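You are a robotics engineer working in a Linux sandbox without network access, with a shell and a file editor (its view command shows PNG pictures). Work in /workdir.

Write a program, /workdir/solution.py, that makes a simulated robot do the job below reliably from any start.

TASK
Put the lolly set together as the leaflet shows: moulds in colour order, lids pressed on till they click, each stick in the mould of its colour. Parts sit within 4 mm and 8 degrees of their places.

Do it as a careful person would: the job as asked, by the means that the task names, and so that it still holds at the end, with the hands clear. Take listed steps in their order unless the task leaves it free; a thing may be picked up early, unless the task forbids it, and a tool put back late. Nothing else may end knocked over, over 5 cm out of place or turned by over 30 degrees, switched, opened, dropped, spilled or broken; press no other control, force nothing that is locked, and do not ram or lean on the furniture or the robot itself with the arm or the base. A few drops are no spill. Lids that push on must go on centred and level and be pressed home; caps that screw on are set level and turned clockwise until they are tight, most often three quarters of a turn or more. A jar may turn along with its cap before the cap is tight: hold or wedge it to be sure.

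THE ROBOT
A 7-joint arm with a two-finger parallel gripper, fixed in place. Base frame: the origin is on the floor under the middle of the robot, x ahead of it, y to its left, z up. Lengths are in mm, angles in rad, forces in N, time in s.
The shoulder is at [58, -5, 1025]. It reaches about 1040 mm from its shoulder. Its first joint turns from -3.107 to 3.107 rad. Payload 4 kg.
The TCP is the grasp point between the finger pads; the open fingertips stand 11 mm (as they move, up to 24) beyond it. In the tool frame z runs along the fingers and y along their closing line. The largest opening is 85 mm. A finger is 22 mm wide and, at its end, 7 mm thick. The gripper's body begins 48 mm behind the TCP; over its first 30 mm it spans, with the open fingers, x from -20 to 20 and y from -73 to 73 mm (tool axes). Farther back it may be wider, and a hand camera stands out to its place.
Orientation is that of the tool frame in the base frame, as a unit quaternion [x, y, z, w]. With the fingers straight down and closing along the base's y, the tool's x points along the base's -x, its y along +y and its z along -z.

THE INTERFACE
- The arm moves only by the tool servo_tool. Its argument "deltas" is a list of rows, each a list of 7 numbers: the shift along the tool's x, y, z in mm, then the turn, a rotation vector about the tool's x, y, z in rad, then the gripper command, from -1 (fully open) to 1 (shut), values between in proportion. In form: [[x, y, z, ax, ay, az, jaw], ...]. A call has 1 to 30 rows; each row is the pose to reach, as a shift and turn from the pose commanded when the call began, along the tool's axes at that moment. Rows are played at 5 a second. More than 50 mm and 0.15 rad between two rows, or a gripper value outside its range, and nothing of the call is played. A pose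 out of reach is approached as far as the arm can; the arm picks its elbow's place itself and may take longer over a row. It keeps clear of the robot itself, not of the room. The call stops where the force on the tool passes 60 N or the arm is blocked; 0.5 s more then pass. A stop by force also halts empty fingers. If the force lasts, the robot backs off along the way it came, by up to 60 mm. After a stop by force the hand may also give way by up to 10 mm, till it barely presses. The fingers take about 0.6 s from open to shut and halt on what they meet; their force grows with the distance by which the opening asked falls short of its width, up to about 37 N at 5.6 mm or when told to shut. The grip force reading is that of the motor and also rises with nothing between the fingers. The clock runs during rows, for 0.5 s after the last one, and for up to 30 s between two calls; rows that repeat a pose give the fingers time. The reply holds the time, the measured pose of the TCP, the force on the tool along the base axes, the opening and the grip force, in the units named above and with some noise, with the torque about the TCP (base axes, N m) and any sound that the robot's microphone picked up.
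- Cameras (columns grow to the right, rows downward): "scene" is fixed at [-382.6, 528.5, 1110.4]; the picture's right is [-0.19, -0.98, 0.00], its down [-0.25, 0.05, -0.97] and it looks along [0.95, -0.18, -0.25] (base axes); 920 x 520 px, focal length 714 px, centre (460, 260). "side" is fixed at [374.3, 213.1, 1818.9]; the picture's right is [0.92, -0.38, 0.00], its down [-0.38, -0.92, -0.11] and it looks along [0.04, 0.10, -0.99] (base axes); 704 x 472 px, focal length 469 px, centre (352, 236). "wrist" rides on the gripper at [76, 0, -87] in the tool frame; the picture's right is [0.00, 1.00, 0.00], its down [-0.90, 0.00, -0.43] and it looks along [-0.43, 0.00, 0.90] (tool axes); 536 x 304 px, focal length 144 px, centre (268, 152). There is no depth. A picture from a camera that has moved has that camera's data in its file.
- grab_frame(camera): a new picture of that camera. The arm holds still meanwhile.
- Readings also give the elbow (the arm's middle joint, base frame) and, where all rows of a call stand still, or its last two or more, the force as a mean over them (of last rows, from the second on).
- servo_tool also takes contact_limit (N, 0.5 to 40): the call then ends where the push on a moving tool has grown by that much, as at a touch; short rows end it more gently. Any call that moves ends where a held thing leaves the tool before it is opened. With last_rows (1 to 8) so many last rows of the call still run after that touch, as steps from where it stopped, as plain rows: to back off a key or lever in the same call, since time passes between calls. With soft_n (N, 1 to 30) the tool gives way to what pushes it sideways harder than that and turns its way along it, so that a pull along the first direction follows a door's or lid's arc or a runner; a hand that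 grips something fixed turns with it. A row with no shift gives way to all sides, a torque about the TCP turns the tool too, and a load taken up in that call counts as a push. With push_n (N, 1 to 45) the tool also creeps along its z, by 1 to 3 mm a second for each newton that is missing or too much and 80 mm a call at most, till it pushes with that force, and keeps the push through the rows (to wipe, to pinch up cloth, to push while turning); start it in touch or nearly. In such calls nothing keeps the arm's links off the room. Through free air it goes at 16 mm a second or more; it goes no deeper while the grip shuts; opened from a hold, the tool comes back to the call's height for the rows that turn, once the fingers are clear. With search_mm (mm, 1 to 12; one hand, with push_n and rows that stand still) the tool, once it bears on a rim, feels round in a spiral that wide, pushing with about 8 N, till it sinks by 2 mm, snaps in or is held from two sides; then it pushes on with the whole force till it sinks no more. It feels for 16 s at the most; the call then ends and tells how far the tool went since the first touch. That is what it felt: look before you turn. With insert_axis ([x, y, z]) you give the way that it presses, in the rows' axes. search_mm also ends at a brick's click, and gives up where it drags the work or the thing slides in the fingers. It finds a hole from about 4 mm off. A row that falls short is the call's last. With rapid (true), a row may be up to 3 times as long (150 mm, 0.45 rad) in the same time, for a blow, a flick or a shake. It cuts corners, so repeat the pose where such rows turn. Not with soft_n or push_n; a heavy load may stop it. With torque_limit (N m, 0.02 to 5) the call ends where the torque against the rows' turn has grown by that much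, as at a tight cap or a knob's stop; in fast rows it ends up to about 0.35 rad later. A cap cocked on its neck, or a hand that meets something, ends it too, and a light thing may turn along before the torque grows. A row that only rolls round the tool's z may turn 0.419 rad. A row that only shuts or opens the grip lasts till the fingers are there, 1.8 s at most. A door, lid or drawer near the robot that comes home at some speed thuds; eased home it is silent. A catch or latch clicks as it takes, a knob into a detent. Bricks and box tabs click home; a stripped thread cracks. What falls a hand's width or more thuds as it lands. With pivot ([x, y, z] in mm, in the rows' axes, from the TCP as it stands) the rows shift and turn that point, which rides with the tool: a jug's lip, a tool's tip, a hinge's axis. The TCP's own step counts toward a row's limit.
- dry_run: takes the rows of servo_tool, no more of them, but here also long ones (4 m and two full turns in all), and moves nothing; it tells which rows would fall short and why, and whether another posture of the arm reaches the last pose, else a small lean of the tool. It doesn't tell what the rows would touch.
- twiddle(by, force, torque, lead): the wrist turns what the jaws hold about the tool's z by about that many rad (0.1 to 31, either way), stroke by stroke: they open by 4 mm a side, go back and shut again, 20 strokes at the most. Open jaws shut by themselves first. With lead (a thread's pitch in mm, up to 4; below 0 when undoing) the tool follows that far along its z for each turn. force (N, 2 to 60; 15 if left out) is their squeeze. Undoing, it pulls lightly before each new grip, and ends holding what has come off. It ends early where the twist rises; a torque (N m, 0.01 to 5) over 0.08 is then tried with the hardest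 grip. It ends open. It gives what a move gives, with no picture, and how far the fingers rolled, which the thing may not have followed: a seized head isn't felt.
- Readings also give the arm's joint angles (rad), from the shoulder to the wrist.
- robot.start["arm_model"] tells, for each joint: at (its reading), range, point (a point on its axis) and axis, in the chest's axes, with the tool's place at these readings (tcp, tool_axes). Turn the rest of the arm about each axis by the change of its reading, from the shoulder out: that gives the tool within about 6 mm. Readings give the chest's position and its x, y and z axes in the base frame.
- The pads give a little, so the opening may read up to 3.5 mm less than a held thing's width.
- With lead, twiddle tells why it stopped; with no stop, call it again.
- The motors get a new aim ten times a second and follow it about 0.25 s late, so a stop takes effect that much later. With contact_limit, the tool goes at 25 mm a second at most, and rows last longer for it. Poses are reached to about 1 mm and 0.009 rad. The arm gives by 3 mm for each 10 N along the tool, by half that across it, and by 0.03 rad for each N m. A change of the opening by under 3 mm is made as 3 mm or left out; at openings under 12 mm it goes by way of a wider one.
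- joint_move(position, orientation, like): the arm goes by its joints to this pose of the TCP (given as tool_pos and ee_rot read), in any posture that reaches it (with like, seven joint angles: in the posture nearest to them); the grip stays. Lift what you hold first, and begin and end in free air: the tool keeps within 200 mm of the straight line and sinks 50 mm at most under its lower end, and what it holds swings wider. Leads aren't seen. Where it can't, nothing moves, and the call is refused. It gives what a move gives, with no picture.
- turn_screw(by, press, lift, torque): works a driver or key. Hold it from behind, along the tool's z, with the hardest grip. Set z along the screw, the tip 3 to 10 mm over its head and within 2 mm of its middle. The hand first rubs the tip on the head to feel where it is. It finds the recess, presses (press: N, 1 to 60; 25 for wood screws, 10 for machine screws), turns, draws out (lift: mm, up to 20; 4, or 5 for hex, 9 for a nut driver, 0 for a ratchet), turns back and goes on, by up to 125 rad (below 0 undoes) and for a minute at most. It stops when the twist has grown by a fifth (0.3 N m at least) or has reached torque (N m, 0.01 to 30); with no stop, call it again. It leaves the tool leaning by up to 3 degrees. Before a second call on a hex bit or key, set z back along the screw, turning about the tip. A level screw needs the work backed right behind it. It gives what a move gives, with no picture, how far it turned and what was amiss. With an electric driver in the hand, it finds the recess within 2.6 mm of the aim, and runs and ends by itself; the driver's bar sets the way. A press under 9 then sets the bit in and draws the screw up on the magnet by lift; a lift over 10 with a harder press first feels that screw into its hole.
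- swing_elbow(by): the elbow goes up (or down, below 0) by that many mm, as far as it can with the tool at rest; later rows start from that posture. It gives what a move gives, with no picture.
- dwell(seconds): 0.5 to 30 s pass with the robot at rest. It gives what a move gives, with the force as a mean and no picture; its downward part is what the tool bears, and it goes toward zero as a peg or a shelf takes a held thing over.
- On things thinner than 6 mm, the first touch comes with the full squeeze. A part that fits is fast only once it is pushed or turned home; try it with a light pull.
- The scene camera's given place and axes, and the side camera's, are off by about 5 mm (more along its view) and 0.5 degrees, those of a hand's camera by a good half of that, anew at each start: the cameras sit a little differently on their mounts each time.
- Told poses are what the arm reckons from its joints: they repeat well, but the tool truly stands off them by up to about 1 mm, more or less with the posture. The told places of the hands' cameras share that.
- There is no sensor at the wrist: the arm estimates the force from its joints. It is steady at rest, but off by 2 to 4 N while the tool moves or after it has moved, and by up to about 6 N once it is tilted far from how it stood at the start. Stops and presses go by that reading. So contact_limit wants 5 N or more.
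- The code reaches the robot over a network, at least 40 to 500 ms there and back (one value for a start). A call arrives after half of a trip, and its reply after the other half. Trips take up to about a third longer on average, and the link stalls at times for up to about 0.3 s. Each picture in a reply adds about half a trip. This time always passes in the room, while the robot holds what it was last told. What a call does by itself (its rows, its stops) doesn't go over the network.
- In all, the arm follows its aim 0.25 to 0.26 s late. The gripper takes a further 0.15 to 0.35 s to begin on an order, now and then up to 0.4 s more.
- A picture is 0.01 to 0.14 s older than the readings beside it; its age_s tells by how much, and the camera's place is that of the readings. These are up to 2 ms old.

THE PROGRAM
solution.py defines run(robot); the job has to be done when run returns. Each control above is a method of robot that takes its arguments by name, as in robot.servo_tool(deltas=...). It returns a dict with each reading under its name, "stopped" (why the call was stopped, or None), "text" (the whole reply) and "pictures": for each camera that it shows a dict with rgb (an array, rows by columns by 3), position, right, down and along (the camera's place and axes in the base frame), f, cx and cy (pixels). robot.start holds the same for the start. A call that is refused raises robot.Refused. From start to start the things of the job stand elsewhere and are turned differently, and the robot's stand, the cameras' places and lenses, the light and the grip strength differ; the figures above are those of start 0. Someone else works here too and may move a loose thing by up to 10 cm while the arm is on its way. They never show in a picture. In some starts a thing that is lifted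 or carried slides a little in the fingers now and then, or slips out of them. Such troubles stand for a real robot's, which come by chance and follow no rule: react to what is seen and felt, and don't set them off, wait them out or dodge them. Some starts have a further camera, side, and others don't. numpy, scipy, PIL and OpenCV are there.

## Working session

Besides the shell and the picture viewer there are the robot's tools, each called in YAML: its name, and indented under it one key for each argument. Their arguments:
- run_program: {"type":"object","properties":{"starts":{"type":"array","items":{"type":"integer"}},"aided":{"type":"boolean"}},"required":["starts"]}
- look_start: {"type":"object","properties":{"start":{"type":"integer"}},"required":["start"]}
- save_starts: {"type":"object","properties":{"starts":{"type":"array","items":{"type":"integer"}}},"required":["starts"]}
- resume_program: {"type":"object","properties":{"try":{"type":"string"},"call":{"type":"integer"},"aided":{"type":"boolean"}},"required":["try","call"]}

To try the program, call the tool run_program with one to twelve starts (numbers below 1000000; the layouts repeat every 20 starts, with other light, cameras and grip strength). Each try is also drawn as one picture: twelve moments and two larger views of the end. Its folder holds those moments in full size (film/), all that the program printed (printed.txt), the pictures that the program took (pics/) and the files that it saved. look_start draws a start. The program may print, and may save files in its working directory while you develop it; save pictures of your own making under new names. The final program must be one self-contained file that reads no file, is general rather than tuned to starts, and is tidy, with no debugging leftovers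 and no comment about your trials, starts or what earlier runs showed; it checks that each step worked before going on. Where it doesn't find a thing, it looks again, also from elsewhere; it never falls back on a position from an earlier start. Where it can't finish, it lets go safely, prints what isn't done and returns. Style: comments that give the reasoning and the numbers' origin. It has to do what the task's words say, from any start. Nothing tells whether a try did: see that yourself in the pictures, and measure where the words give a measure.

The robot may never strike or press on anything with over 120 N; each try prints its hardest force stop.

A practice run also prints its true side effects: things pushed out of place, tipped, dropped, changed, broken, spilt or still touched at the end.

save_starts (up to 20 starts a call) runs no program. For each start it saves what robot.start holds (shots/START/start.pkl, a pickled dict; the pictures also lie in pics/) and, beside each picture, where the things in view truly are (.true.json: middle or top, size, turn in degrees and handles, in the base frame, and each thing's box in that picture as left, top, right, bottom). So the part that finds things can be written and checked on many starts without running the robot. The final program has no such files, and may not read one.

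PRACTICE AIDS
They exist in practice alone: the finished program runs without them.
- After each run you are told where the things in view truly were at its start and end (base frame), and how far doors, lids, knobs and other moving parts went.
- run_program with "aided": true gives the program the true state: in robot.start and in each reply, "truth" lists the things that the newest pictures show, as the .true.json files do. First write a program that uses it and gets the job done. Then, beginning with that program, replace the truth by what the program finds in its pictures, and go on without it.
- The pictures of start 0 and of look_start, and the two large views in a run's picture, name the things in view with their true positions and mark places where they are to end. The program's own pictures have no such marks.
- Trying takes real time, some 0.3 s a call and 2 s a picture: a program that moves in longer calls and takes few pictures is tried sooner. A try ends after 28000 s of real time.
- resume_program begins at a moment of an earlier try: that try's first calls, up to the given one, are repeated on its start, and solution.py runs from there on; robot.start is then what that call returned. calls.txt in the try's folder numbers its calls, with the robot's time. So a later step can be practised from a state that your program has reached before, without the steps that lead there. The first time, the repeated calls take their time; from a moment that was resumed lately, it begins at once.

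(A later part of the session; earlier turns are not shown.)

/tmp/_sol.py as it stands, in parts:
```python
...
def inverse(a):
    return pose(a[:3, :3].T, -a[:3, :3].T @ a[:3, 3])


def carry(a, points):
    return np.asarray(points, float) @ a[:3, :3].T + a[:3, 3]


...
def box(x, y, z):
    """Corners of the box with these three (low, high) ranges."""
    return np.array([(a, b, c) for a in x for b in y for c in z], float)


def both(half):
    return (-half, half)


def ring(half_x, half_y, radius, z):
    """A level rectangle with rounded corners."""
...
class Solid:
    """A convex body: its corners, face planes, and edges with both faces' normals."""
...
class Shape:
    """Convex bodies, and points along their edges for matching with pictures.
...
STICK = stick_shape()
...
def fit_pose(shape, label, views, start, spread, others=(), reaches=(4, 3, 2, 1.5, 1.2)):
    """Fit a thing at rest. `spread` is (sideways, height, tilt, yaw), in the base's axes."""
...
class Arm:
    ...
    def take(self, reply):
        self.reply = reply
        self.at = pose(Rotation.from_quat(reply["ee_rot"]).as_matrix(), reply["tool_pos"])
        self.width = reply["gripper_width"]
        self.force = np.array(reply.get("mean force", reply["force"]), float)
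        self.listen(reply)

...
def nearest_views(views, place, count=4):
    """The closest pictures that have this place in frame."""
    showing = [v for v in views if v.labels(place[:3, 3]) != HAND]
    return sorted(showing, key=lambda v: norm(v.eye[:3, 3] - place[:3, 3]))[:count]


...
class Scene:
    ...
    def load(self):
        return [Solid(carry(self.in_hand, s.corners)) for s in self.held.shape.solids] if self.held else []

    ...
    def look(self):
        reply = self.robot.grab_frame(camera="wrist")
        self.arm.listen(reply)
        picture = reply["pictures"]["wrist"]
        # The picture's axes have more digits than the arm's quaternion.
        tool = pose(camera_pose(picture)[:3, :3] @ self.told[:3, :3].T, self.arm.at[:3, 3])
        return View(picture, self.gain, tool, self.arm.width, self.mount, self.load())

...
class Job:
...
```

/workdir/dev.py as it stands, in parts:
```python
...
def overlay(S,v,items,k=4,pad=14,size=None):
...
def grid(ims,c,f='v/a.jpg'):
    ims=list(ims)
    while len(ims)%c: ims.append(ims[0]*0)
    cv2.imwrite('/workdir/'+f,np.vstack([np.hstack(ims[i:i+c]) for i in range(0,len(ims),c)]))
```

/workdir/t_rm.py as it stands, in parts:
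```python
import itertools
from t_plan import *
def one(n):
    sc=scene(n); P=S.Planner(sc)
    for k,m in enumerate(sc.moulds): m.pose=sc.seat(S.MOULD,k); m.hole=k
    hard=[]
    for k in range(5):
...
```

View /workdir/v/a.jpg

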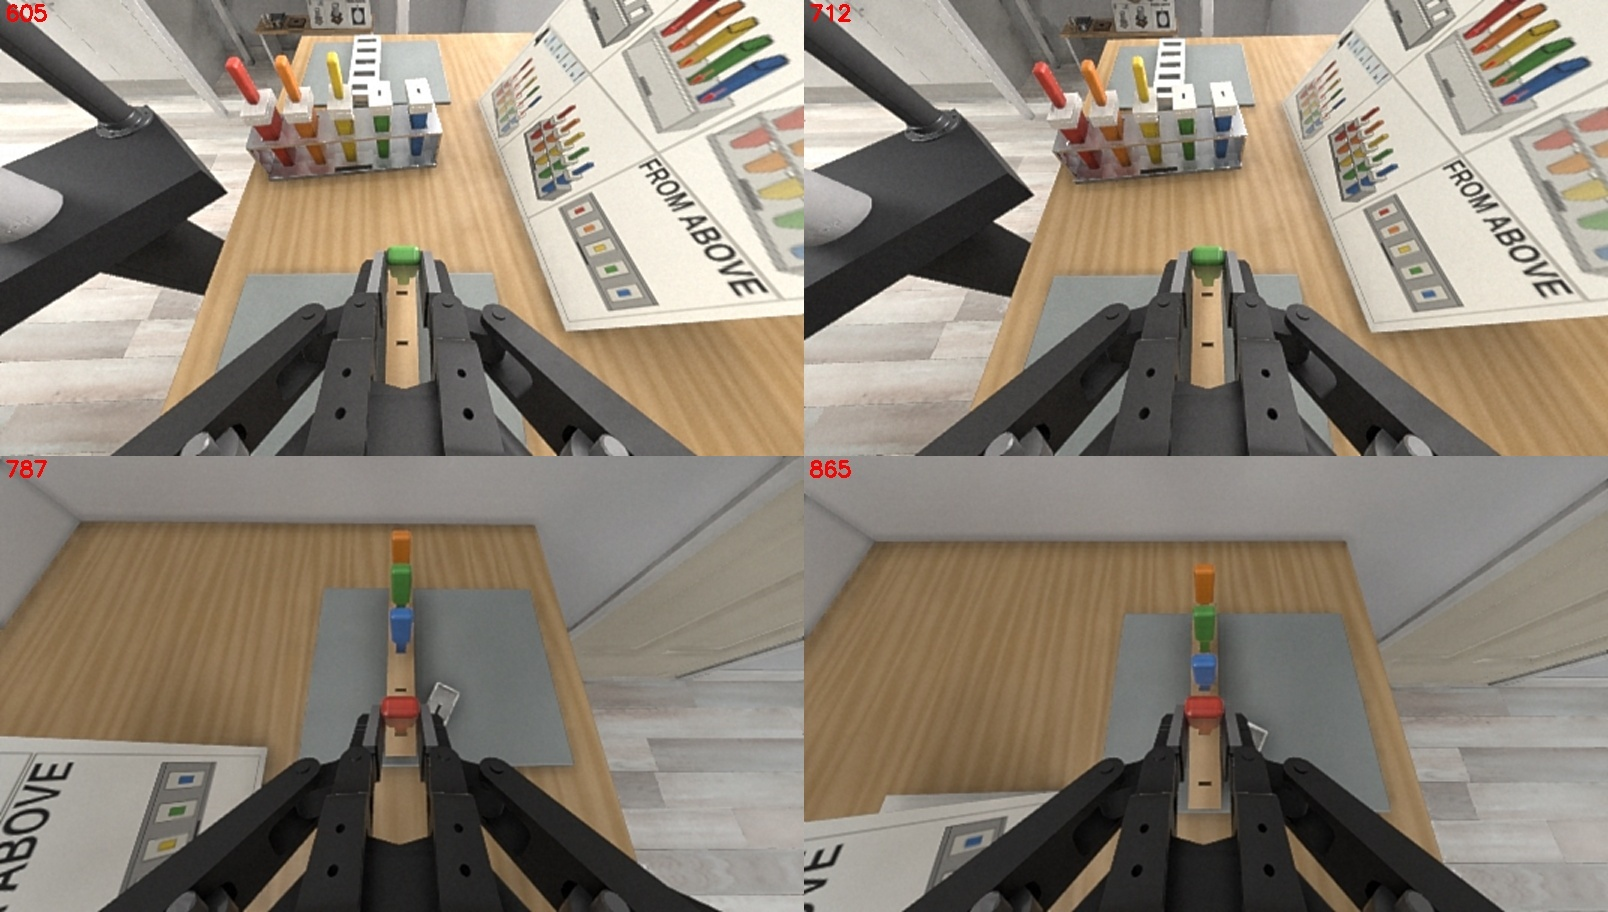

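```bash
cd /workdir; ls dumps | grep -E "st_030|st_029|st_028" | awk -F_ '{print $2"_"$3}' | sort | uniq -c; cat > t_blk.py <<'E'
import sys,pickle,numpy as np,dev,cv2
S=dev.load()
def views(run,calls,mount,held=None):
    L=pickle.load(open(f'runs/{run}/log.pkl','rb'))
    class R: start=L[0][2]
    J=S.Job(R); sc=J.scene; sc.mount=mount; out=[]
    for c in calls:
        k=max(i for i in range(c) if L[i][0]!='grab_frame' and 'tool_pos' in L[i][2]); J.arm.take(L[k][2]); R.grab_frame=lambda camera,c=c:L[c][2]; v=sc.look(); v.raw=L[c][2]['pictures']['wrist']['rgb']; out.append(v)
    return out,L
E
(timeout 550 python t_state.py 030_start1332:140 030_start1736:140 030_start120:140 030_start1433:140 | cut -c1-200)
```

```text
     17 029_start221
     19 029_start423
     14 029_start726
     29 029_start827
('030_start1332', [40, 56, 73, 107, 125])
('030_start1736', [46, 88, 104, 121])
('030_start120', [35, 52, 69, 122])
('030_start1433', [51, 67, 111, 127])
```

```bash
cd /workdir; cat > t_blk2.py <<'E'
from t_blk import *
for hx,hy in ((1.9,6.1),):
  B=S.Shape([S.Solid(S.box(S.both(118),S.both(12.5),(0,38)))],[(S.ring(hx,hy,0,38)+[47*k,0,0],S.UP) for k in range(-2,3)],spacing=3.0)
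  ims=[]
  for run,dump,calls in (('030_start1332',40,(605,610,615,712,830,971)),('030_start1736',46,(787,865,979)),('030_start120',35,(578,583,588,593)),('030_start1433',51,(744,750,755))):
    d=pickle.load(open(f'dumps/st_{run}_{dump}.pkl','rb')); blk=dict(d['fixtures'])['block']
    L=pickle.load(open(f'runs/{run}/log.pkl','rb')); calls=[max(i for i in range(c+1) if L[i][0]=='grab_frame') for c in calls]
    vs,L=views(run,calls,d['mount'])
    T=np.array([t['centre'] for t in {t['name']:t for l in L[40::-1] for t in l[2].get('truth') or [] if 'stick' in t['name']}.values()])
    loc=S.carry(S.inverse(blk),T); print(run,'true slots in the believed block',loc[np.argsort(loc[:,0])].round(1).tolist())
    for c,v in zip(calls,vs):
        o=[]
        for lab in (S.WOOD,S.GREY):
            f=S.fit_pose(B,lab,[v],blk,(3,0.3,1e-3,0.02),(),(4,3,2,1.5,1.2)); o.append('sup %.2f seen %3.0f %s'%(f.support,f.seen,np.r_[(S.inverse(blk)@f.pose)[:3,3],np.degrees(f.x[5])].round(1)))
        print('  ',c,' | '.join(o))
        if c in (605,830,787,578):
            im=dev.overlay(S,v,[(B,S.WOOD,blk)],k=5,size=(400,800)); ims.append(im)
dev.grid(ims,4)
E
python t_blk2.py
```

```text
030_start1332 true slots in the believed block [[-94.6, 0.2, 59.7], [-48.0, 0.2, 59.7], [-1.3, 0.3, 59.7], [47.6, -0.4, 59.7], [92.8, -0.4, 59.7]]
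   605 sup 0.39 seen  57 [ 0.  -1.7  0.   0.4] | sup 0.13 seen  57 [ 0.   2.6  0.  -0.3]
   610 sup 0.43 seen  57 [-0.  -2.1  0.   0.2] | sup 0.14 seen  57 [ 0.3  2.9 -0.  -1.1]
   615 sup 0.48 seen  57 [-0.1 -2.  -0.   0.2] | sup 0.12 seen  57 [ 0.1  2.6 -0.  -0.2]
   712 sup 0.42 seen  57 [-0.1 -1.6  0.   0.7] | sup 0.12 seen  57 [ 0.1  2.4  0.  -0.7]
   830 sup 0.15 seen  87 [-0.1 -4.6  0.  -1.1] | sup 0.11 seen  89 [-3.2  3.8  0.  -0.5]
   971 sup 0.17 seen  89 [-2.3 -3.6 -0.  -0.7] | sup 0.13 seen  89 [-2.4  4.4  0.  -0.4]
030_start1736 true slots in the believed block [[-95.1, -0.0, 59.7], [-48.4, -0.1, 59.7], [-1.0, 0.5, 59.7], [47.8, -0.4, 59.7], [93.0, -0.5, 59.7]]
   787 sup 0.25 seen 120 [-0.  -2.5  0.   0.1] | sup 0.13 seen 120 [0.1 2.4 0.  0.3]
   865 sup 0.24 seen 133 [ 1.9 -1.9 -0.   0.2] | sup 0.18 seen 134 [-1.6 -2.4  0.  -0.2]
   979 sup 0.40 seen  64 [1.9 0.5 0.  1.3] | sup 0.15 seen  64 [-0.3 -1.6 -0.   0.2]
030_start120 true slots in the believed block [[-92.8, 0.4, 60.2], [-47.6, 0.5, 60.2], [0.5, 0.6, 60.2], [48.6, 0.7, 60.2], [95.3, 0.8, 60.2]]
   578 sup 0.29 seen 120 [ 2.1  0.6  0.  -1.4] | sup 0.09 seen 120 [ 1.6 -2.4 -0.  -1.2]
   583 sup 0.39 seen 120 [ 1.8  2.3  0.  -0.1] | sup 0.07 seen 120 [ 1.4 -1.3  0.  -0.4]
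   588 sup 0.41 seen 119 [1.9 2.4 0.  0.2] | sup 0.09 seen 119 [ 1.6 -2.4 -0.  -1.5]
   593 sup 0.40 seen 120 [1.6 2.5 0.  0.1] | sup 0.10 seen 120 [ 1.5 -2.5 -0.   0. ]
030_start1433 true slots in the believed block [[-94.2, -0.3, 59.8], [-48.9, -0.3, 59.8], [0.6, -0.2, 59.8], [47.2, -0.2, 59.8], [93.9, -0.2, 59.8]]
   744 sup 0.30 seen 120 [-2.  -0.   0.   0.8] | sup 0.15 seen 121 [2.6 0.  0.  0.6]
   750 sup 0.31 seen 120 [-2.2 -0.1  0.   0.8] | sup 0.13 seen 121 [ 2.7 -0.   0.   0.7]
   755 sup 0.29 seen 120 [-2.2  0.1  0.   0.7] | sup 0.15 seen 121 [2.5 0.1 0.  0.6]
```

View /workdir/v/a.jpg

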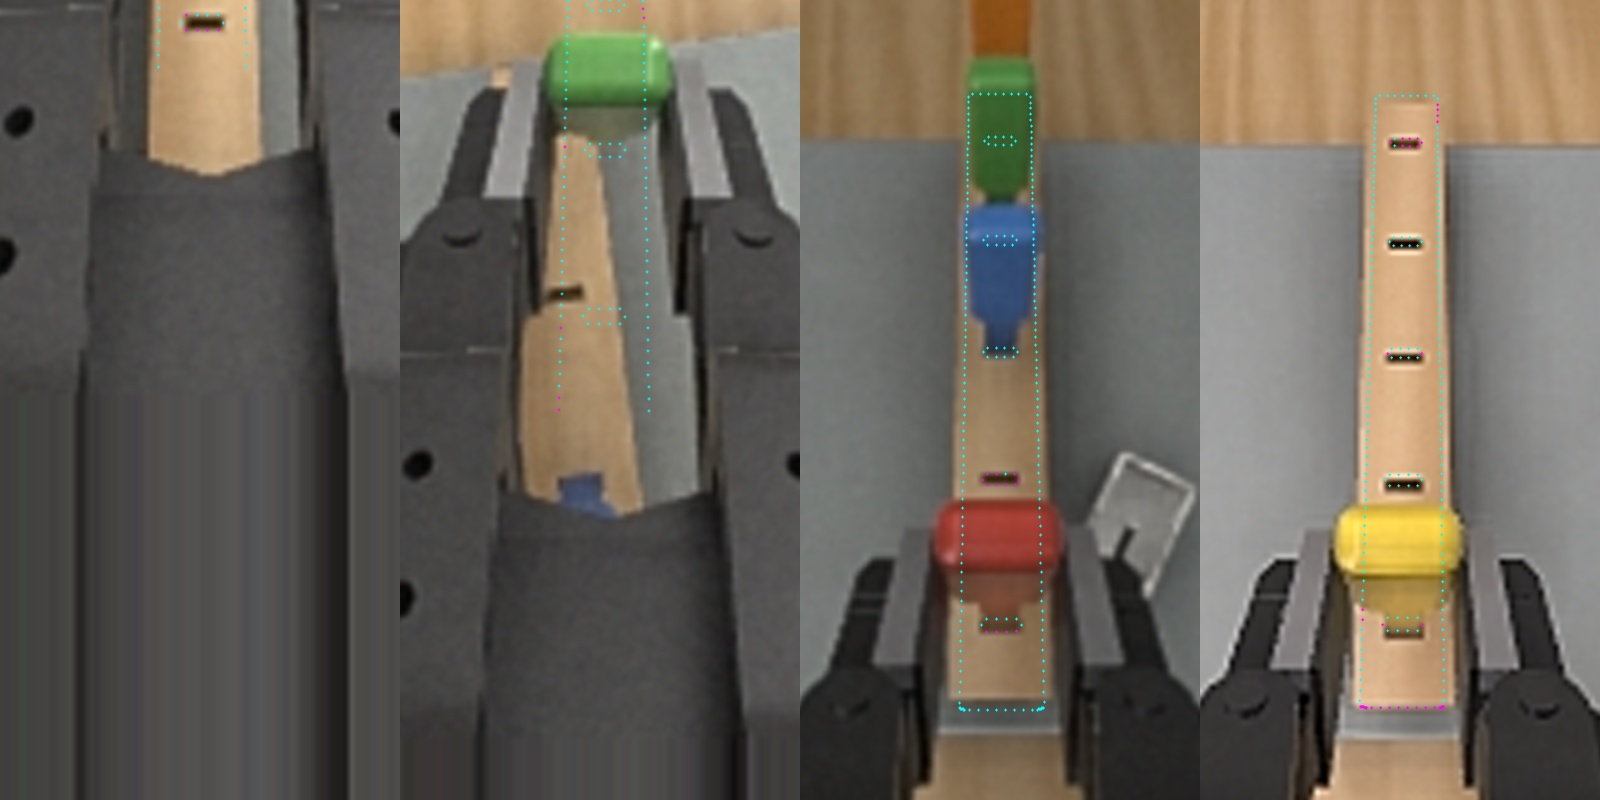

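```bash
cd /workdir; cat > t_blk3.py <<'E'
from t_blk import *
D=[]
for run,dump in (('030_start1332',40),('030_start1736',46),('030_start120',35),('030_start1433',51)):
    d=pickle.load(open(f'dumps/st_{run}_{dump}.pkl','rb')); blk=dict(d['fixtures'])['block']
    L=pickle.load(open(f'runs/{run}/log.pkl','rb')); calls=[i for i in range(dump) if L[i][0]=='grab_frame']
    vs,L=views(run,calls,d['mount']); sticks=[(p,S.STICK.solids) for p,h,c in d['things'][6:11] if p is not None]
    D.append((S.nearest_views(vs,blk,6),blk,sticks))
def mk(L,W,H,hx=1.9,hy=6.1): return S.Shape([S.Solid(S.box(S.both(L),S.both(W),(8,H)))],[(S.ring(hx,hy,0,H)+[47*k,0,0],S.UP) for k in range(-2,3)],spacing=3.0)
for a in [(118,w,38) for w in (12.5,14,14.5,15,15.5,16)]+[(l,15,38) for l in (115,116,117,119,120)]+[(117.5,15,h) for h in (36,37,38,39,40)]:
    B=mk(*a); fs=[S.fit_pose(B,S.WOOD,v,b,(3,0.3,1e-3,0.02),o) for v,b,o in D]
    print(a,[round(f.support,2) for f in fs],[f.x[:2].round(1).tolist() for f in fs])
E
python t_blk3.py
```

```text
(118, 12.5, 38) [np.float64(0.46), np.float64(0.5), np.float64(0.53), np.float64(0.37)] [[-1.3, -1.6], [0.3, -3.5], [0.7, -3.0], [-0.8, -0.7]]
(118, 14, 38) [np.float64(0.59), np.float64(0.5), np.float64(0.61), np.float64(0.55)] [[0.7, -0.8], [2.2, -1.9], [2.4, -2.1], [-0.4, -0.5]]
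(118, 14.5, 38) [np.float64(0.66), np.float64(0.59), np.float64(0.67), np.float64(0.63)] [[2.0, -1.9], [2.1, -1.8], [2.7, -2.0], [0.1, 0.0]]
(118, 15, 38) [np.float64(0.7), np.float64(0.66), np.float64(0.7), np.float64(0.72)] [[2.3, -1.9], [2.0, -1.7], [2.7, -1.9], [0.2, -0.0]]
(118, 15.5, 38) [np.float64(0.63), np.float64(0.64), np.float64(0.67), np.float64(0.69)] [[1.5, -0.8], [1.9, -1.5], [3.0, -1.7], [0.3, 0.1]]
(118, 16, 38) [np.float64(0.53), np.float64(0.53), np.float64(0.59), np.float64(0.6)] [[2.2, -0.9], [2.4, -1.3], [3.5, -1.4], [0.6, 0.5]]
(115, 15, 38) [np.float64(0.74), np.float64(0.69), np.float64(0.77), np.float64(0.77)] [[0.6, -0.2], [-0.1, 0.4], [0.7, 0.1], [0.3, -0.2]]
(116, 15, 38) [np.float64(0.73), np.float64(0.69), np.float64(0.75), np.float64(0.75)] [[0.7, -0.3], [0.5, -0.2], [1.2, -0.4], [0.2, -0.1]]
(117, 15, 38) [np.float64(0.7), np.float64(0.67), np.float64(0.73), np.float64(0.73)] [[1.2, -0.8], [1.2, -1.0], [2.0, -1.1], [0.2, -0.0]]
(119, 15, 38) [np.float64(0.66), np.float64(0.64), np.float64(0.69), np.float64(0.7)] [[0.7, -0.2], [2.7, -2.5], [3.5, -2.6], [0.2, -0.0]]
(120, 15, 38) [np.float64(0.66), np.float64(0.63), np.float64(0.67), np.float64(0.69)] [[0.5, -0.0], [3.4, -3.2], [4.2, -3.4], [0.2, -0.0]]
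(117.5, 15, 36) [np.float64(0.57), np.float64(0.55), np.float64(0.56), np.float64(0.6)] [[1.3, -0.7], [1.9, -1.8], [2.9, -0.9], [0.1, 0.7]]
(117.5, 15, 37) [np.float64(0.63), np.float64(0.6), np.float64(0.64), np.float64(0.67)] [[1.5, -0.9], [1.8, -1.6], [2.7, -1.3], [0.2, 0.3]]
(117.5, 15, 38) [np.float64(0.69), np.float64(0.67), np.float64(0.72), np.float64(0.72)] [[1.8, -1.4], [1.6, -1.4], [2.4, -1.5], [0.2, -0.0]]
(117.5, 15, 39) [np.float64(0.73), np.float64(0.72), np.float64(0.77), np.float64(0.74)] [[1.9, -1.7], [1.4, -1.2], [2.2, -1.7], [0.3, -0.3]]
(117.5, 15, 40) [np.float64(0.73), np.float64(0.72), np.float64(0.76), np.float64(0.75)] [[1.8, -1.7], [1.3, -1.1], [2.2, -1.8], [0.4, -0.6]]
```

```bash
cd /workdir; python - <<'E'
s=open('t_blk3.py').read()
s=s[:s.index('for a in')]+'''
import itertools
for a in list(itertools.product((114,114.5,115,115.5),(14.8,15),(38,38.5,39,39.5)))+[(115,15,38.5,hx,hy) for hx in (1.5,1.9,2.3) for hy in (5.3,5.7,6.1)]:
    B=mk(*a); fs=[S.fit_pose(B,S.WOOD,v,b,(3,0.3,1e-3,0.02),o) for v,b,o in D]
    print(a,np.mean([f.support for f in fs]).round(3),[f.x[:2].round(1).tolist() for f in fs])
'''
open('t_blk3.py','w').write(s)
E
python t_blk3.py
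```

```text
(114, 14.8, 38) 0.715 [[0.4, -0.0], [-0.6, 0.8], [0.1, 0.6], [0.2, -0.1]]
(114, 14.8, 38.5) 0.739 [[0.4, -0.1], [-0.7, 1.0], [-0.0, 0.5], [0.2, -0.2]]
(114, 14.8, 39) 0.758 [[0.4, -0.2], [-0.8, 1.0], [-0.1, 0.5], [0.3, -0.4]]
(114, 14.8, 39.5) 0.769 [[0.5, -0.3], [-0.8, 1.0], [-0.1, 0.4], [0.3, -0.5]]
(114, 15, 38) 0.729 [[0.4, -0.0], [-0.6, 0.9], [0.1, 0.6], [0.2, -0.1]]
(114, 15, 38.5) 0.754 [[0.5, -0.1], [-0.8, 1.0], [0.0, 0.6], [0.3, -0.2]]
(114, 15, 39) 0.773 [[0.5, -0.2], [-0.8, 1.0], [-0.0, 0.5], [0.3, -0.3]]
(114, 15, 39.5) 0.779 [[0.5, -0.3], [-0.8, 1.0], [-0.0, 0.4], [0.3, -0.5]]
(114.5, 14.8, 38) 0.72 [[0.5, -0.2], [-0.3, 0.5], [0.4, 0.3], [0.3, -0.1]]
(114.5, 14.8, 38.5) 0.746 [[0.5, -0.2], [-0.4, 0.7], [0.3, 0.2], [0.3, -0.3]]
(114.5, 14.8, 39) 0.764 [[0.5, -0.3], [-0.5, 0.7], [0.2, 0.2], [0.3, -0.4]]
(114.5, 14.8, 39.5) 0.774 [[0.5, -0.3], [-0.5, 0.7], [0.2, 0.1], [0.3, -0.5]]
(114.5, 15, 38) 0.736 [[0.6, -0.2], [-0.3, 0.6], [0.4, 0.4], [0.3, -0.1]]
(114.5, 15, 38.5) 0.76 [[0.6, -0.2], [-0.4, 0.7], [0.3, 0.3], [0.3, -0.3]]
(114.5, 15, 39) 0.776 [[0.5, -0.2], [-0.5, 0.7], [0.3, 0.2], [0.3, -0.4]]
(114.5, 15, 39.5) 0.783 [[0.5, -0.3], [-0.5, 0.7], [0.2, 0.2], [0.4, -0.5]]
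(115, 14.8, 38) 0.726 [[0.6, -0.2], [-0.1, 0.3], [0.6, 0.1], [0.3, -0.2]]
(115, 14.8, 38.5) 0.753 [[0.5, -0.2], [-0.2, 0.4], [0.5, -0.0], [0.3, -0.3]]
(115, 14.8, 39) 0.771 [[0.5, -0.3], [-0.2, 0.5], [0.5, -0.1], [0.3, -0.4]]
(115, 14.8, 39.5) 0.78 [[0.5, -0.3], [-0.3, 0.5], [0.4, -0.1], [0.3, -0.5]]
(115, 15, 38) 0.742 [[0.6, -0.2], [-0.1, 0.4], [0.7, 0.1], [0.3, -0.2]]
(115, 15, 38.5) 0.767 [[0.6, -0.2], [-0.2, 0.5], [0.6, 0.0], [0.3, -0.3]]
(115, 15, 39) 0.781 [[0.6, -0.3], [-0.3, 0.5], [0.5, -0.0], [0.3, -0.4]]
(115, 15, 39.5) 0.787 [[0.5, -0.3], [-0.3, 0.5], [0.5, -0.1], [0.4, -0.5]]
(115.5, 14.8, 38) 0.722 [[0.5, -0.2], [0.2, 0.1], [0.9, -0.2], [0.3, -0.1]]
(115.5, 14.8, 38.5) 0.746 [[0.5, -0.2], [0.1, 0.2], [0.8, -0.2], [0.3, -0.2]]
(115.5, 14.8, 39) 0.767 [[0.5, -0.3], [-0.0, 0.3], [0.7, -0.3], [0.3, -0.4]]
(115.5, 14.8, 39.5) 0.776 [[0.5, -0.3], [-0.1, 0.3], [0.7, -0.3], [0.3, -0.5]]
(115.5, 15, 38) 0.739 [[0.6, -0.2], [0.1, 0.1], [0.9, -0.1], [0.3, -0.1]]
(115.5, 15, 38.5) 0.762 [[0.6, -0.2], [-0.0, 0.3], [0.8, -0.2], [0.3, -0.2]]
(115.5, 15, 39) 0.78 [[0.5, -0.2], [-0.1, 0.3], [0.7, -0.2], [0.3, -0.4]]
(115.5, 15, 39.5) 0.783 [[0.5, -0.2], [-0.1, 0.3], [0.7, -0.3], [0.4, -0.5]]
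(115, 15, 38.5, 1.5, 5.3) 0.773 [[0.6, -0.3], [-0.2, 0.4], [0.6, 0.0], [0.5, -0.5]]
(115, 15, 38.5, 1.5, 5.7) 0.773 [[0.6, -0.3], [-0.2, 0.4], [0.6, 0.0], [0.5, -0.5]]
(115, 15, 38.5, 1.5, 6.1) 0.77 [[0.6, -0.3], [-0.2, 0.4], [0.6, 0.0], [0.5, -0.5]]
(115, 15, 38.5, 1.9, 5.3) 0.771 [[0.6, -0.2], [-0.2, 0.5], [0.6, 0.1], [0.3, -0.3]]
(115, 15, 38.5, 1.9, 5.7) 0.769 [[0.6, -0.2], [-0.2, 0.5], [0.6, 0.1], [0.3, -0.3]]
(115, 15, 38.5, 1.9, 6.1) 0.767 [[0.6, -0.2], [-0.2, 0.5], [0.6, 0.0], [0.3, -0.3]]
(115, 15, 38.5, 2.3, 5.3) 0.744 [[0.6, -0.2], [-0.2, 0.5], [0.5, 0.1], [0.2, -0.2]]
(115, 15, 38.5, 2.3, 5.7) 0.744 [[0.5, -0.2], [-0.2, 0.5], [0.5, 0.1], [0.2, -0.2]]
(115, 15, 38.5, 2.3, 6.1) 0.744 [[0.6, -0.2], [-0.3, 0.5], [0.5, 0.1], [0.2, -0.2]]
```

```bash
cd /workdir; awk '$1>=596 && $1<=660' runs/030_start1332/log.txt | grep -E "insert|trouble|hand|confirm green" | cut -c1-210 | head -50
```

```text
601 hand green stick sup 0.29 seen 39 x [-0.16  0.06 -0.08 -0.   -0.01 -0.   -0.06] | sup 0.29 seen 39 x [-0.16  0.06 -0.08 -0.   -0.01 -0.   -0.06]
601 hand green stick sup 0.29 seen 39 x [-0.16  0.06 -0.08 -0.   -0.01 -0.   -0.06] | sup 0.29 seen 40 x [-0.    0.04  0.   -0.   -0.01  0.    0.01]
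601 hand green stick sup 0.29 seen 39 x [-0.16  0.06 -0.08 -0.   -0.01 -0.   -0.06] | sup 0.07 seen 43 x [ 0.01  0.    0.01 -0.    0.01  0.    1.43]
601 hand green stick sup 0.29 seen 39 x [-0.16  0.06 -0.08 -0.   -0.01 -0.   -0.06] | sup 0.03 seen 46 x [ 0.05  0.    0.03 -0.    0.02 -0.    5.4 ]
605 hand green stick sup 0.31 seen 39 x [-0.09 -0.03 -0.03  0.   -0.01 -0.    0.02] | sup 0.30 seen 39 x [ 0.04 -0.02  0.05  0.    0.01 -0.   -0.  ]
605 hand green stick sup 0.31 seen 39 x [-0.09 -0.03 -0.03  0.   -0.01 -0.    0.02] | sup 0.31 seen 39 x [ 0.02 -0.01  0.03  0.    0.   -0.    0.27]
605 hand green stick sup 0.31 seen 39 x [-0.09 -0.03 -0.03  0.   -0.01 -0.    0.02] | sup 0.33 seen 38 x [ 0.2   0.02  0.13 -0.    0.03 -0.   -7.75]
605 hand green stick sup 0.31 seen 39 x [-0.09 -0.03 -0.03  0.   -0.01 -0.    0.02] | sup 0.07 seen 34 x [-0.05 -0.01 -0.03  0.   -0.    0.    1.87]
607 insert green stick (0, 0) 28.8 [-3.2  2.8 -1. ] 52.0
610 hand green stick sup 0.29 seen 39 x [-0.09  0.01 -0.04 -0.   -0.01 -0.    0.02] | sup 0.28 seen 39 x [-0.03  0.01 -0.   -0.   -0.   -0.    0.01]
610 hand green stick sup 0.29 seen 39 x [-0.09  0.01 -0.04 -0.   -0.01 -0.    0.02] | sup 0.29 seen 39 x [ 0.02  0.02  0.03 -0.    0.   -0.    0.25]
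610 hand green stick sup 0.29 seen 39 x [-0.09  0.01 -0.04 -0.   -0.01 -0.    0.02] | sup 0.33 seen 38 x [ 0.2   0.02  0.13 -0.    0.03 -0.   -7.65]
610 hand green stick sup 0.29 seen 39 x [-0.09  0.01 -0.04 -0.   -0.01 -0.    0.02] | sup 0.04 seen 35 x [-0.06 -0.01 -0.04  0.   -0.01  0.    2.35]
612 insert green stick (0, 0) 29.1 [-3.3  3.  -0.7] 52.0
615 hand green stick sup 0.30 seen 39 x [-0.1  -0.   -0.04  0.   -0.   -0.    0.02] | sup 0.30 seen 39 x [-0.05  0.   -0.01  0.    0.   -0.    0.01]
615 hand green stick sup 0.30 seen 39 x [-0.1  -0.   -0.04  0.   -0.   -0.    0.02] | sup 0.31 seen 39 x [ 0.02  0.01  0.02 -0.    0.   -0.    0.26]
615 hand green stick sup 0.30 seen 39 x [-0.1  -0.   -0.04  0.   -0.   -0.    0.02] | sup 0.34 seen 38 x [ 0.19  0.04  0.12 -0.    0.03 -0.   -7.74]
615 hand green stick sup 0.30 seen 39 x [-0.1  -0.   -0.04  0.   -0.   -0.    0.02] | sup 0.06 seen 35 x [ 0.01  0.    0.01  0.    0.    0.   -0.29]
617 insert green stick (0.7, 0) 29.3 [-2.7  1.1 -0.7] 52.0
620 hand green stick sup 0.29 seen 39 x [-0.1   0.   -0.04  0.   -0.01 -0.    0.02] | sup 0.29 seen 39 x [-0.04  0.   -0.01  0.   -0.   -0.    0.01]
620 hand green stick sup 0.29 seen 39 x [-0.1   0.   -0.04  0.   -0.01 -0.    0.02] | sup 0.30 seen 39 x [ 0.02  0.02  0.03 -0.    0.   -0.    0.31]
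620 hand green stick sup 0.29 seen 39 x [-0.1   0.   -0.04  0.   -0.01 -0.    0.02] | sup 0.33 seen 38 x [ 0.2   0.03  0.13 -0.    0.03 -0.   -7.68]
620 hand green stick sup 0.29 seen 39 x [-0.1   0.   -0.04  0.   -0.01 -0.    0.02] | sup 0.06 seen 34 x [-0.01  0.   -0.    0.    0.    0.    0.84]
622 insert green stick (-0.7, 0) 29.2 [-2.7  1.8  1.2] 52.0
625 hand green stick sup 0.33 seen 39 x [-0.11 -0.02 -0.04  0.   -0.01 -0.    0.02] | sup 0.33 seen 39 x [-0.04 -0.03 -0.    0.   -0.   -0.    0.01]
625 hand green stick sup 0.33 seen 39 x [-0.11 -0.02 -0.04  0.   -0.01 -0.    0.02] | sup 0.34 seen 39 x [ 0.02 -0.01  0.03  0.    0.   -0.    0.3 ]
625 hand green stick sup 0.33 seen 39 x [-0.11 -0.02 -0.04  0.   -0.01 -0.    0.02] | sup 0.38 seen 37 x [ 0.19  0.05  0.13 -0.    0.04 -0.   -7.27]
625 hand green stick sup 0.33 seen 39 x [-0.11 -0.02 -0.04  0.   -0.01 -0.    0.02] | sup 0.05 seen 36 x [-0.09 -0.01 -0.07  0.   -0.03  0.    2.95]
625 hand green stick sup 0.33 seen 39 x [-0.11 -0.02 -0.04  0.   -0.01 -0.    0.02] | sup 0.35 seen 39 x [-1.06  0.01  1.77 -0.   -0.    0.    0.01]
625 hand green stick sup 0.33 seen 39 x [-0.11 -0.02 -0.04  0.   -0.01 -0.    0.02] | sup 0.34 seen 39 x [-0.95  0.02  1.57 -0.   -0.    0.    0.01]
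625 hand green stick sup 0.33 seen 39 x [-0.11 -0.02 -0.04  0.   -0.01 -0.    0.02] | sup 0.25 seen 58 x [ 2.61  0.02  0.   -0.   -0.05 -0.   -0.01]
625 hand green stick sup 0.33 seen 39 x [-0.11 -0.02 -0.04  0.   -0.01 -0.    0.02] | sup 0.72 seen 22 x [-2.14 -0.01  1.12  0.   -0.06 -0.    0.01]
625 hand green stick sup 0.72 seen 22 x [-2.14 -0.01  1.12  0.   -0.06 -0.    0.01] | sup 0.24 seen 70 x [ 4.74  0.02  0.63 -0.   -0.01  0.   -0.01]
625 hand green stick sup 0.72 seen 22 x [-2.14 -0.01  1.12  0.   -0.06 -0.    0.01] | sup 0.66 seen 23 x [-3.26 -0.02  2.66  0.   -0.12 -0.    0.02]
625 hand green stick sup 0.72 seen 22 x [-2.14 -0.01  1.12  0.   -0.06 -0.    0.01] | sup 0.43 seen 36 x [-3.57  0.1  -2.03 -0.    0.04  0.    0.01]
625 hand green stick sup 0.72 seen 22 x [-2.14 -0.01  1.12  0.   -0.06 -0.    0.01] | sup 0.27 seen 53 x [-0.77  0.09 -1.69 -0.   -0.01  0.   -0.  ]
625 hand green stick sup 0.72 seen 22 x [-2.14 -0.01  1.12  0.   -0.06 -0.    0.01] | sup 0.68 seen 23 x [-4.97  0.07 -1.8  -0.    0.04  0.    0.01]
625 hand green stick sup 0.72 seen 22 x [-2.14 -0.01  1.12  0.   -0.06 -0.    0.01] | sup 0.23 seen 68 x [ 1.79  0.06 -1.58 -0.    0.01 -0.   -0.01]
625 hand green stick sup 0.72 seen 22 x [-2.14 -0.01  1.12  0.   -0.06 -0.    0.01] | sup 0.73 seen 23 x [-3.96  0.02 -2.05 -0.   -0.11  0.    0.01]
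625 hand green stick sup 0.72 seen 22 x [-2.14 -0.01  1.12  0.   -0.06 -0.    0.01] | sup 0.12 seen 44 x [ 0.42 -0.03 -0.16  0.    0.05  0.   -0.  ]
625 hand green stick sup 0.72 seen 22 x [-2.14 -0.01  1.12  0.   -0.06 -0.    0.01] | sup 0.32 seen 47 x [-5.45  0.06 -4.1  -0.    0.08  0.    0.01]
625 hand green stick sup 0.72 seen 22 x [-2.14 -0.01  1.12  0.   -0.06 -0.    0.01] | sup 0.74 seen 23 x [-7.69  0.12 -4.04 -0.    0.02  0.    0.01]
625 hand green stick sup 0.72 seen 22 x [-2.14 -0.01  1.12  0.   -0.06 -0.    0.01] | sup 0.22 seen 68 x [-0.31  0.04 -3.78 -0.   -0.02 -0.   -0.01]
625 hand green stick sup 0.72 seen 22 x [-2.14 -0.01  1.12  0.   -0.06 -0.    0.01] | sup 0.05 seen 24 x [ 1.81  0.    1.03 -0.    0.04  0.   -0.  ]
625 hand green stick sup 0.72 seen 22 x [-2.14 -0.01  1.12  0.   -0.06 -0.    0.01] | sup 0.34 seen 41 x [ 4.54  0.05  3.34 -0.   -0.05  0.   -0.01]
625 hand green stick sup 0.72 seen 22 x [-2.14 -0.01  1.12  0.   -0.06 -0.    0.01] | sup 0.09 seen 41 x [-2.77  0.01 -1.07 -0.    0.15 -0.    0.01]
625 hand green stick sup 0.72 seen 22 x [-2.14 -0.01  1.12  0.   -0.06 -0.    0.01] | sup 0.69 seen 23 x [ 2.22  0.01  3.2  -0.    0.05  0.    0.  ]
625 hand green stick sup 0.72 seen 22 x [-2.14 -0.01  1.12  0.   -0.06 -0.    0.01] | sup 0.10 seen 66 x [-0.15 -0.01  0.16  0.   -0.04  0.    0.  ]
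625 hand green stick sup 0.72 seen 22 x [-2.14 -0.01  1.12  0.   -0.06 -0.    0.01] | sup 0.74 seen 23 x [ 1.83 -0.    4.5   0.   -0.11 -0.    0.  ]
625 hand green stick sup 0.72 seen 22 x [-2.14 -0.01  1.12  0.   -0.06 -0.    0.01] | sup 0.40 seen 39 x [ 2.27  0.08 -0.17 -0.   -0.01 -0.   -0.01]
```

```bash
cd /workdir; awk '$1>=596' runs/030_start1332/log.txt | grep -E "insert|trouble|confirm green" | cut -c1-130 | head -70
```

```text
607 insert green stick (0, 0) 28.8 [-3.2  2.8 -1. ] 52.0
612 insert green stick (0, 0) 29.1 [-3.3  3.  -0.7] 52.0
617 insert green stick (0.7, 0) 29.3 [-2.7  1.1 -0.7] 52.0
622 insert green stick (-0.7, 0) 29.2 [-2.7  1.8  1.2] 52.0
631 insert green stick (0, 0.8) 21.5 [-1.1  2.9 -1.1] 30.0
636 insert green stick (0, -0.8) 21.5 [-1.6  2.3  2.2] 30.0
641 insert green stick (1.3, 0) 21.3 [-2.2  1.6  0.5] 30.0
650 insert green stick (-1.3, 0) 12.7 [-2.7  3.1  1.1] 36.0
653 confirm green stick 1 sup 0.04 seen 17 x [ 0.03  0.83  0.03 -0.01  0.   -0.  ]
653 trouble the green stick does not sit as it should
674 confirm green stick 8 sup 0.02 seen 158 x [ 0.29 -0.31 -0.05 -0.    0.   -0.  ]
674 confirm green stick 8 sup 0.02 seen 163 x [ 0.22 -0.33  0.01 -0.   -0.   -0.  ]
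682 confirm green stick 12 sup 0.02 seen 140 x [ 0.01 -0.15 -0.   -0.   -0.   -0.  ]
682 confirm green stick 12 sup 0.02 seen 145 x [ 0.37 -0.46  0.14  0.   -0.    0.  ]
682 confirm green stick 12 sup 0.17 seen 110 x [-0.09  0.15 -0.08 -0.01 -0.01  0.  ]
682 confirm green stick 12 sup 0.02 seen 143 x [ 0.35 -0.7   0.19  0.01  0.    0.  ]
682 confirm green stick 12 sup 0.01 seen 126 x [-0.21 -0.45  0.01  0.   -0.01 -0.  ]
682 confirm green stick 12 sup 0.01 seen 141 x [-1.01  0.27  0.24 -0.   -0.01  0.  ]
682 confirm green stick 12 sup 0.17 seen 80 x [ 0.78  0.13 -1.27 -0.02  0.01  0.  ]
682 confirm green stick 12 sup 0.15 seen 65 x [-0.06 -0.57 -0.43 -0.    0.    0.01]
682 confirm green stick 12 sup 0.17 seen 90 x [-0.21 -1.37  0.2  -0.    0.   -0.  ]
682 confirm green stick 12 sup 0.02 seen 127 x [-0.13  0.08 -0.06 -0.    0.   -0.  ]
685 confirm green stick 1 sup 0.73 seen 75 x [0.46 0.44 0.36 0.01 0.02 0.  ]
695 insert green stick (0, 0) 1.0 [1.2 3.3 0.8] 3.0
698 confirm green stick 1 sup 0.79 seen 88 x [ 0.05 -0.88 -0.19  0.05 -0.01 -0.  ]
703 confirm green stick 1 sup 0.45 seen 50 x [ 0.    0.24  0.24 -0.   -0.    0.  ]
714 insert green stick (0, 0) 27.3 [-1.8  1.3  0.7] 53.0
719 insert green stick (0, 0) 27.3 [-3.3  1.6  1. ] 53.0
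724 insert green stick (0.7, 0) 27.5 [-4.1  1.   1.8] 53.0
729 insert green stick (-0.7, 0) 27.3 [-2.6  1.7  0.2] 53.0
738 insert green stick (0, 0.8) 18.5 [-1.6  1.2  0.6] 36.0
745 insert green stick (0, -0.8) 11.9 [-2.6  0.8  0.7] 37.0
748 confirm green stick 1 sup 0.04 seen 17 x [-0.06  0.53  0.02 -0.    0.   -0.  ]
748 trouble the green stick does not sit as it should
769 confirm green stick 8 sup 0.02 seen 158 x [ 0.32  0.01  0.02  0.   -0.   -0.  ]
769 confirm green stick 8 sup 0.02 seen 165 x [ 0.17  0.16  0.01  0.   -0.    0.  ]
779 confirm green stick 12 sup 0.02 seen 125 x [ 0.01 -0.31 -0.01 -0.   -0.    0.  ]
779 confirm green stick 12 sup 0.03 seen 92 x [ 0.14  0.29 -0.15 -0.01 -0.01  0.  ]
779 confirm green stick 12 sup 0.17 seen 146 x [-0.3   0.31 -0.18 -0.01 -0.01  0.  ]
779 confirm green stick 12 sup 0.02 seen 157 x [-0.86  0.31 -0.82 -0.01 -0.01  0.  ]
779 confirm green stick 12 sup 0.02 seen 154 x [ 0.12 -0.03  0.03 -0.    0.   -0.  ]
779 confirm green stick 12 sup 0.05 seen 143 x [-0.71  0.5   2.2   0.   -0.01 -0.  ]
779 confirm green stick 12 sup 0.14 seen 78 x [ 0.72 -0.1  -0.18 -0.02  0.02 -0.  ]
779 confirm green stick 12 sup 0.18 seen 81 x [ 0.06 -0.52 -0.22 -0.    0.   -0.  ]
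779 confirm green stick 12 sup 0.16 seen 71 x [ 0.17 -1.05 -0.22  0.01  0.   -0.01]
779 confirm green stick 12 sup 0.02 seen 138 x [ 0.48 -0.38  0.46  0.    0.   -0.  ]
782 confirm green stick 1 sup 0.74 seen 48 x [ 0.08 -0.14  0.33  0.    0.   -0.  ]
792 trouble the blue stick has been moved
813 insert green stick (0, 0) 10.2 [ 0.1  3.1 -0.8] 10.0
816 confirm green stick 1 sup 0.78 seen 83 x [ 2.05 -1.23 -0.81  0.03 -0.   -0.02]
821 confirm green stick 1 sup 0.45 seen 49 x [-0.13 -0.01  0.04 -0.01 -0.   -0.  ]
832 insert green stick (0, 0) -0.5 [0.9 4.6 0.8] 45.0
835 confirm green stick 1 sup 0.01 seen 22 x [-0.05 -0.13 -0.    0.   -0.    0.  ]
835 trouble the green stick does not sit as it should
856 confirm green stick 8 sup 0.04 seen 165 x [ 0.61  1.31  0.44 -0.02  0.01  0.  ]
856 confirm green stick 8 sup 0.04 seen 165 x [ 0.61  1.31  0.44 -0.02  0.01  0.  ]
866 confirm green stick 12 sup 0.01 seen 132 x [-0.39  0.53 -0.22 -0.01 -0.    0.  ]
866 confirm green stick 12 sup 0.03 seen 71 x [-0.78  1.01 -0.38 -0.01 -0.01 -0.  ]
866 confirm green stick 12 sup 0.01 seen 114 x [-0.07 -0.25 -0.08  0.   -0.    0.  ]
866 confirm green stick 12 sup 0.02 seen 115 x [-1.93  1.26  0.25 -0.01 -0.01 -0.  ]
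866 confirm green stick 12 sup 0.00 seen 129 x [-0.   -0.02 -0.    0.   -0.   -0.  ]
866 confirm green stick 12 sup 0.03 seen 96 x [ 0.98  1.32  0.69 -0.    0.    0.  ]
866 confirm green stick 12 sup 0.16 seen 73 x [ 0.91  0.19 -0.06 -0.01  0.01 -0.  ]
866 confirm green stick 12 sup 0.18 seen 27 x [-0.03 -0.58  0.1  -0.    0.   -0.  ]
866 confirm green stick 12 sup 0.16 seen 65 x [ 0.1  -0.94  0.09  0.    0.   -0.  ]
866 confirm green stick 12 sup 0.02 seen 90 x [ 1.3   0.8   0.31 -0.    0.01 -0.  ]
869 confirm green stick 1 sup 0.00 seen 71 x [-0.01 -0.01  0.    0.   -0.   -0.  ]
869 trouble the green stick is not where it was
890 confirm green stick 8 sup 0.01 seen 98 x [ 0.22  0.31  0.04 -0.    0.    0.  ]
890 confirm green stick 8 sup 0.09 seen 83 x [-0.46  1.86 -0.59 -0.01 -0.01 -0.  ]
```

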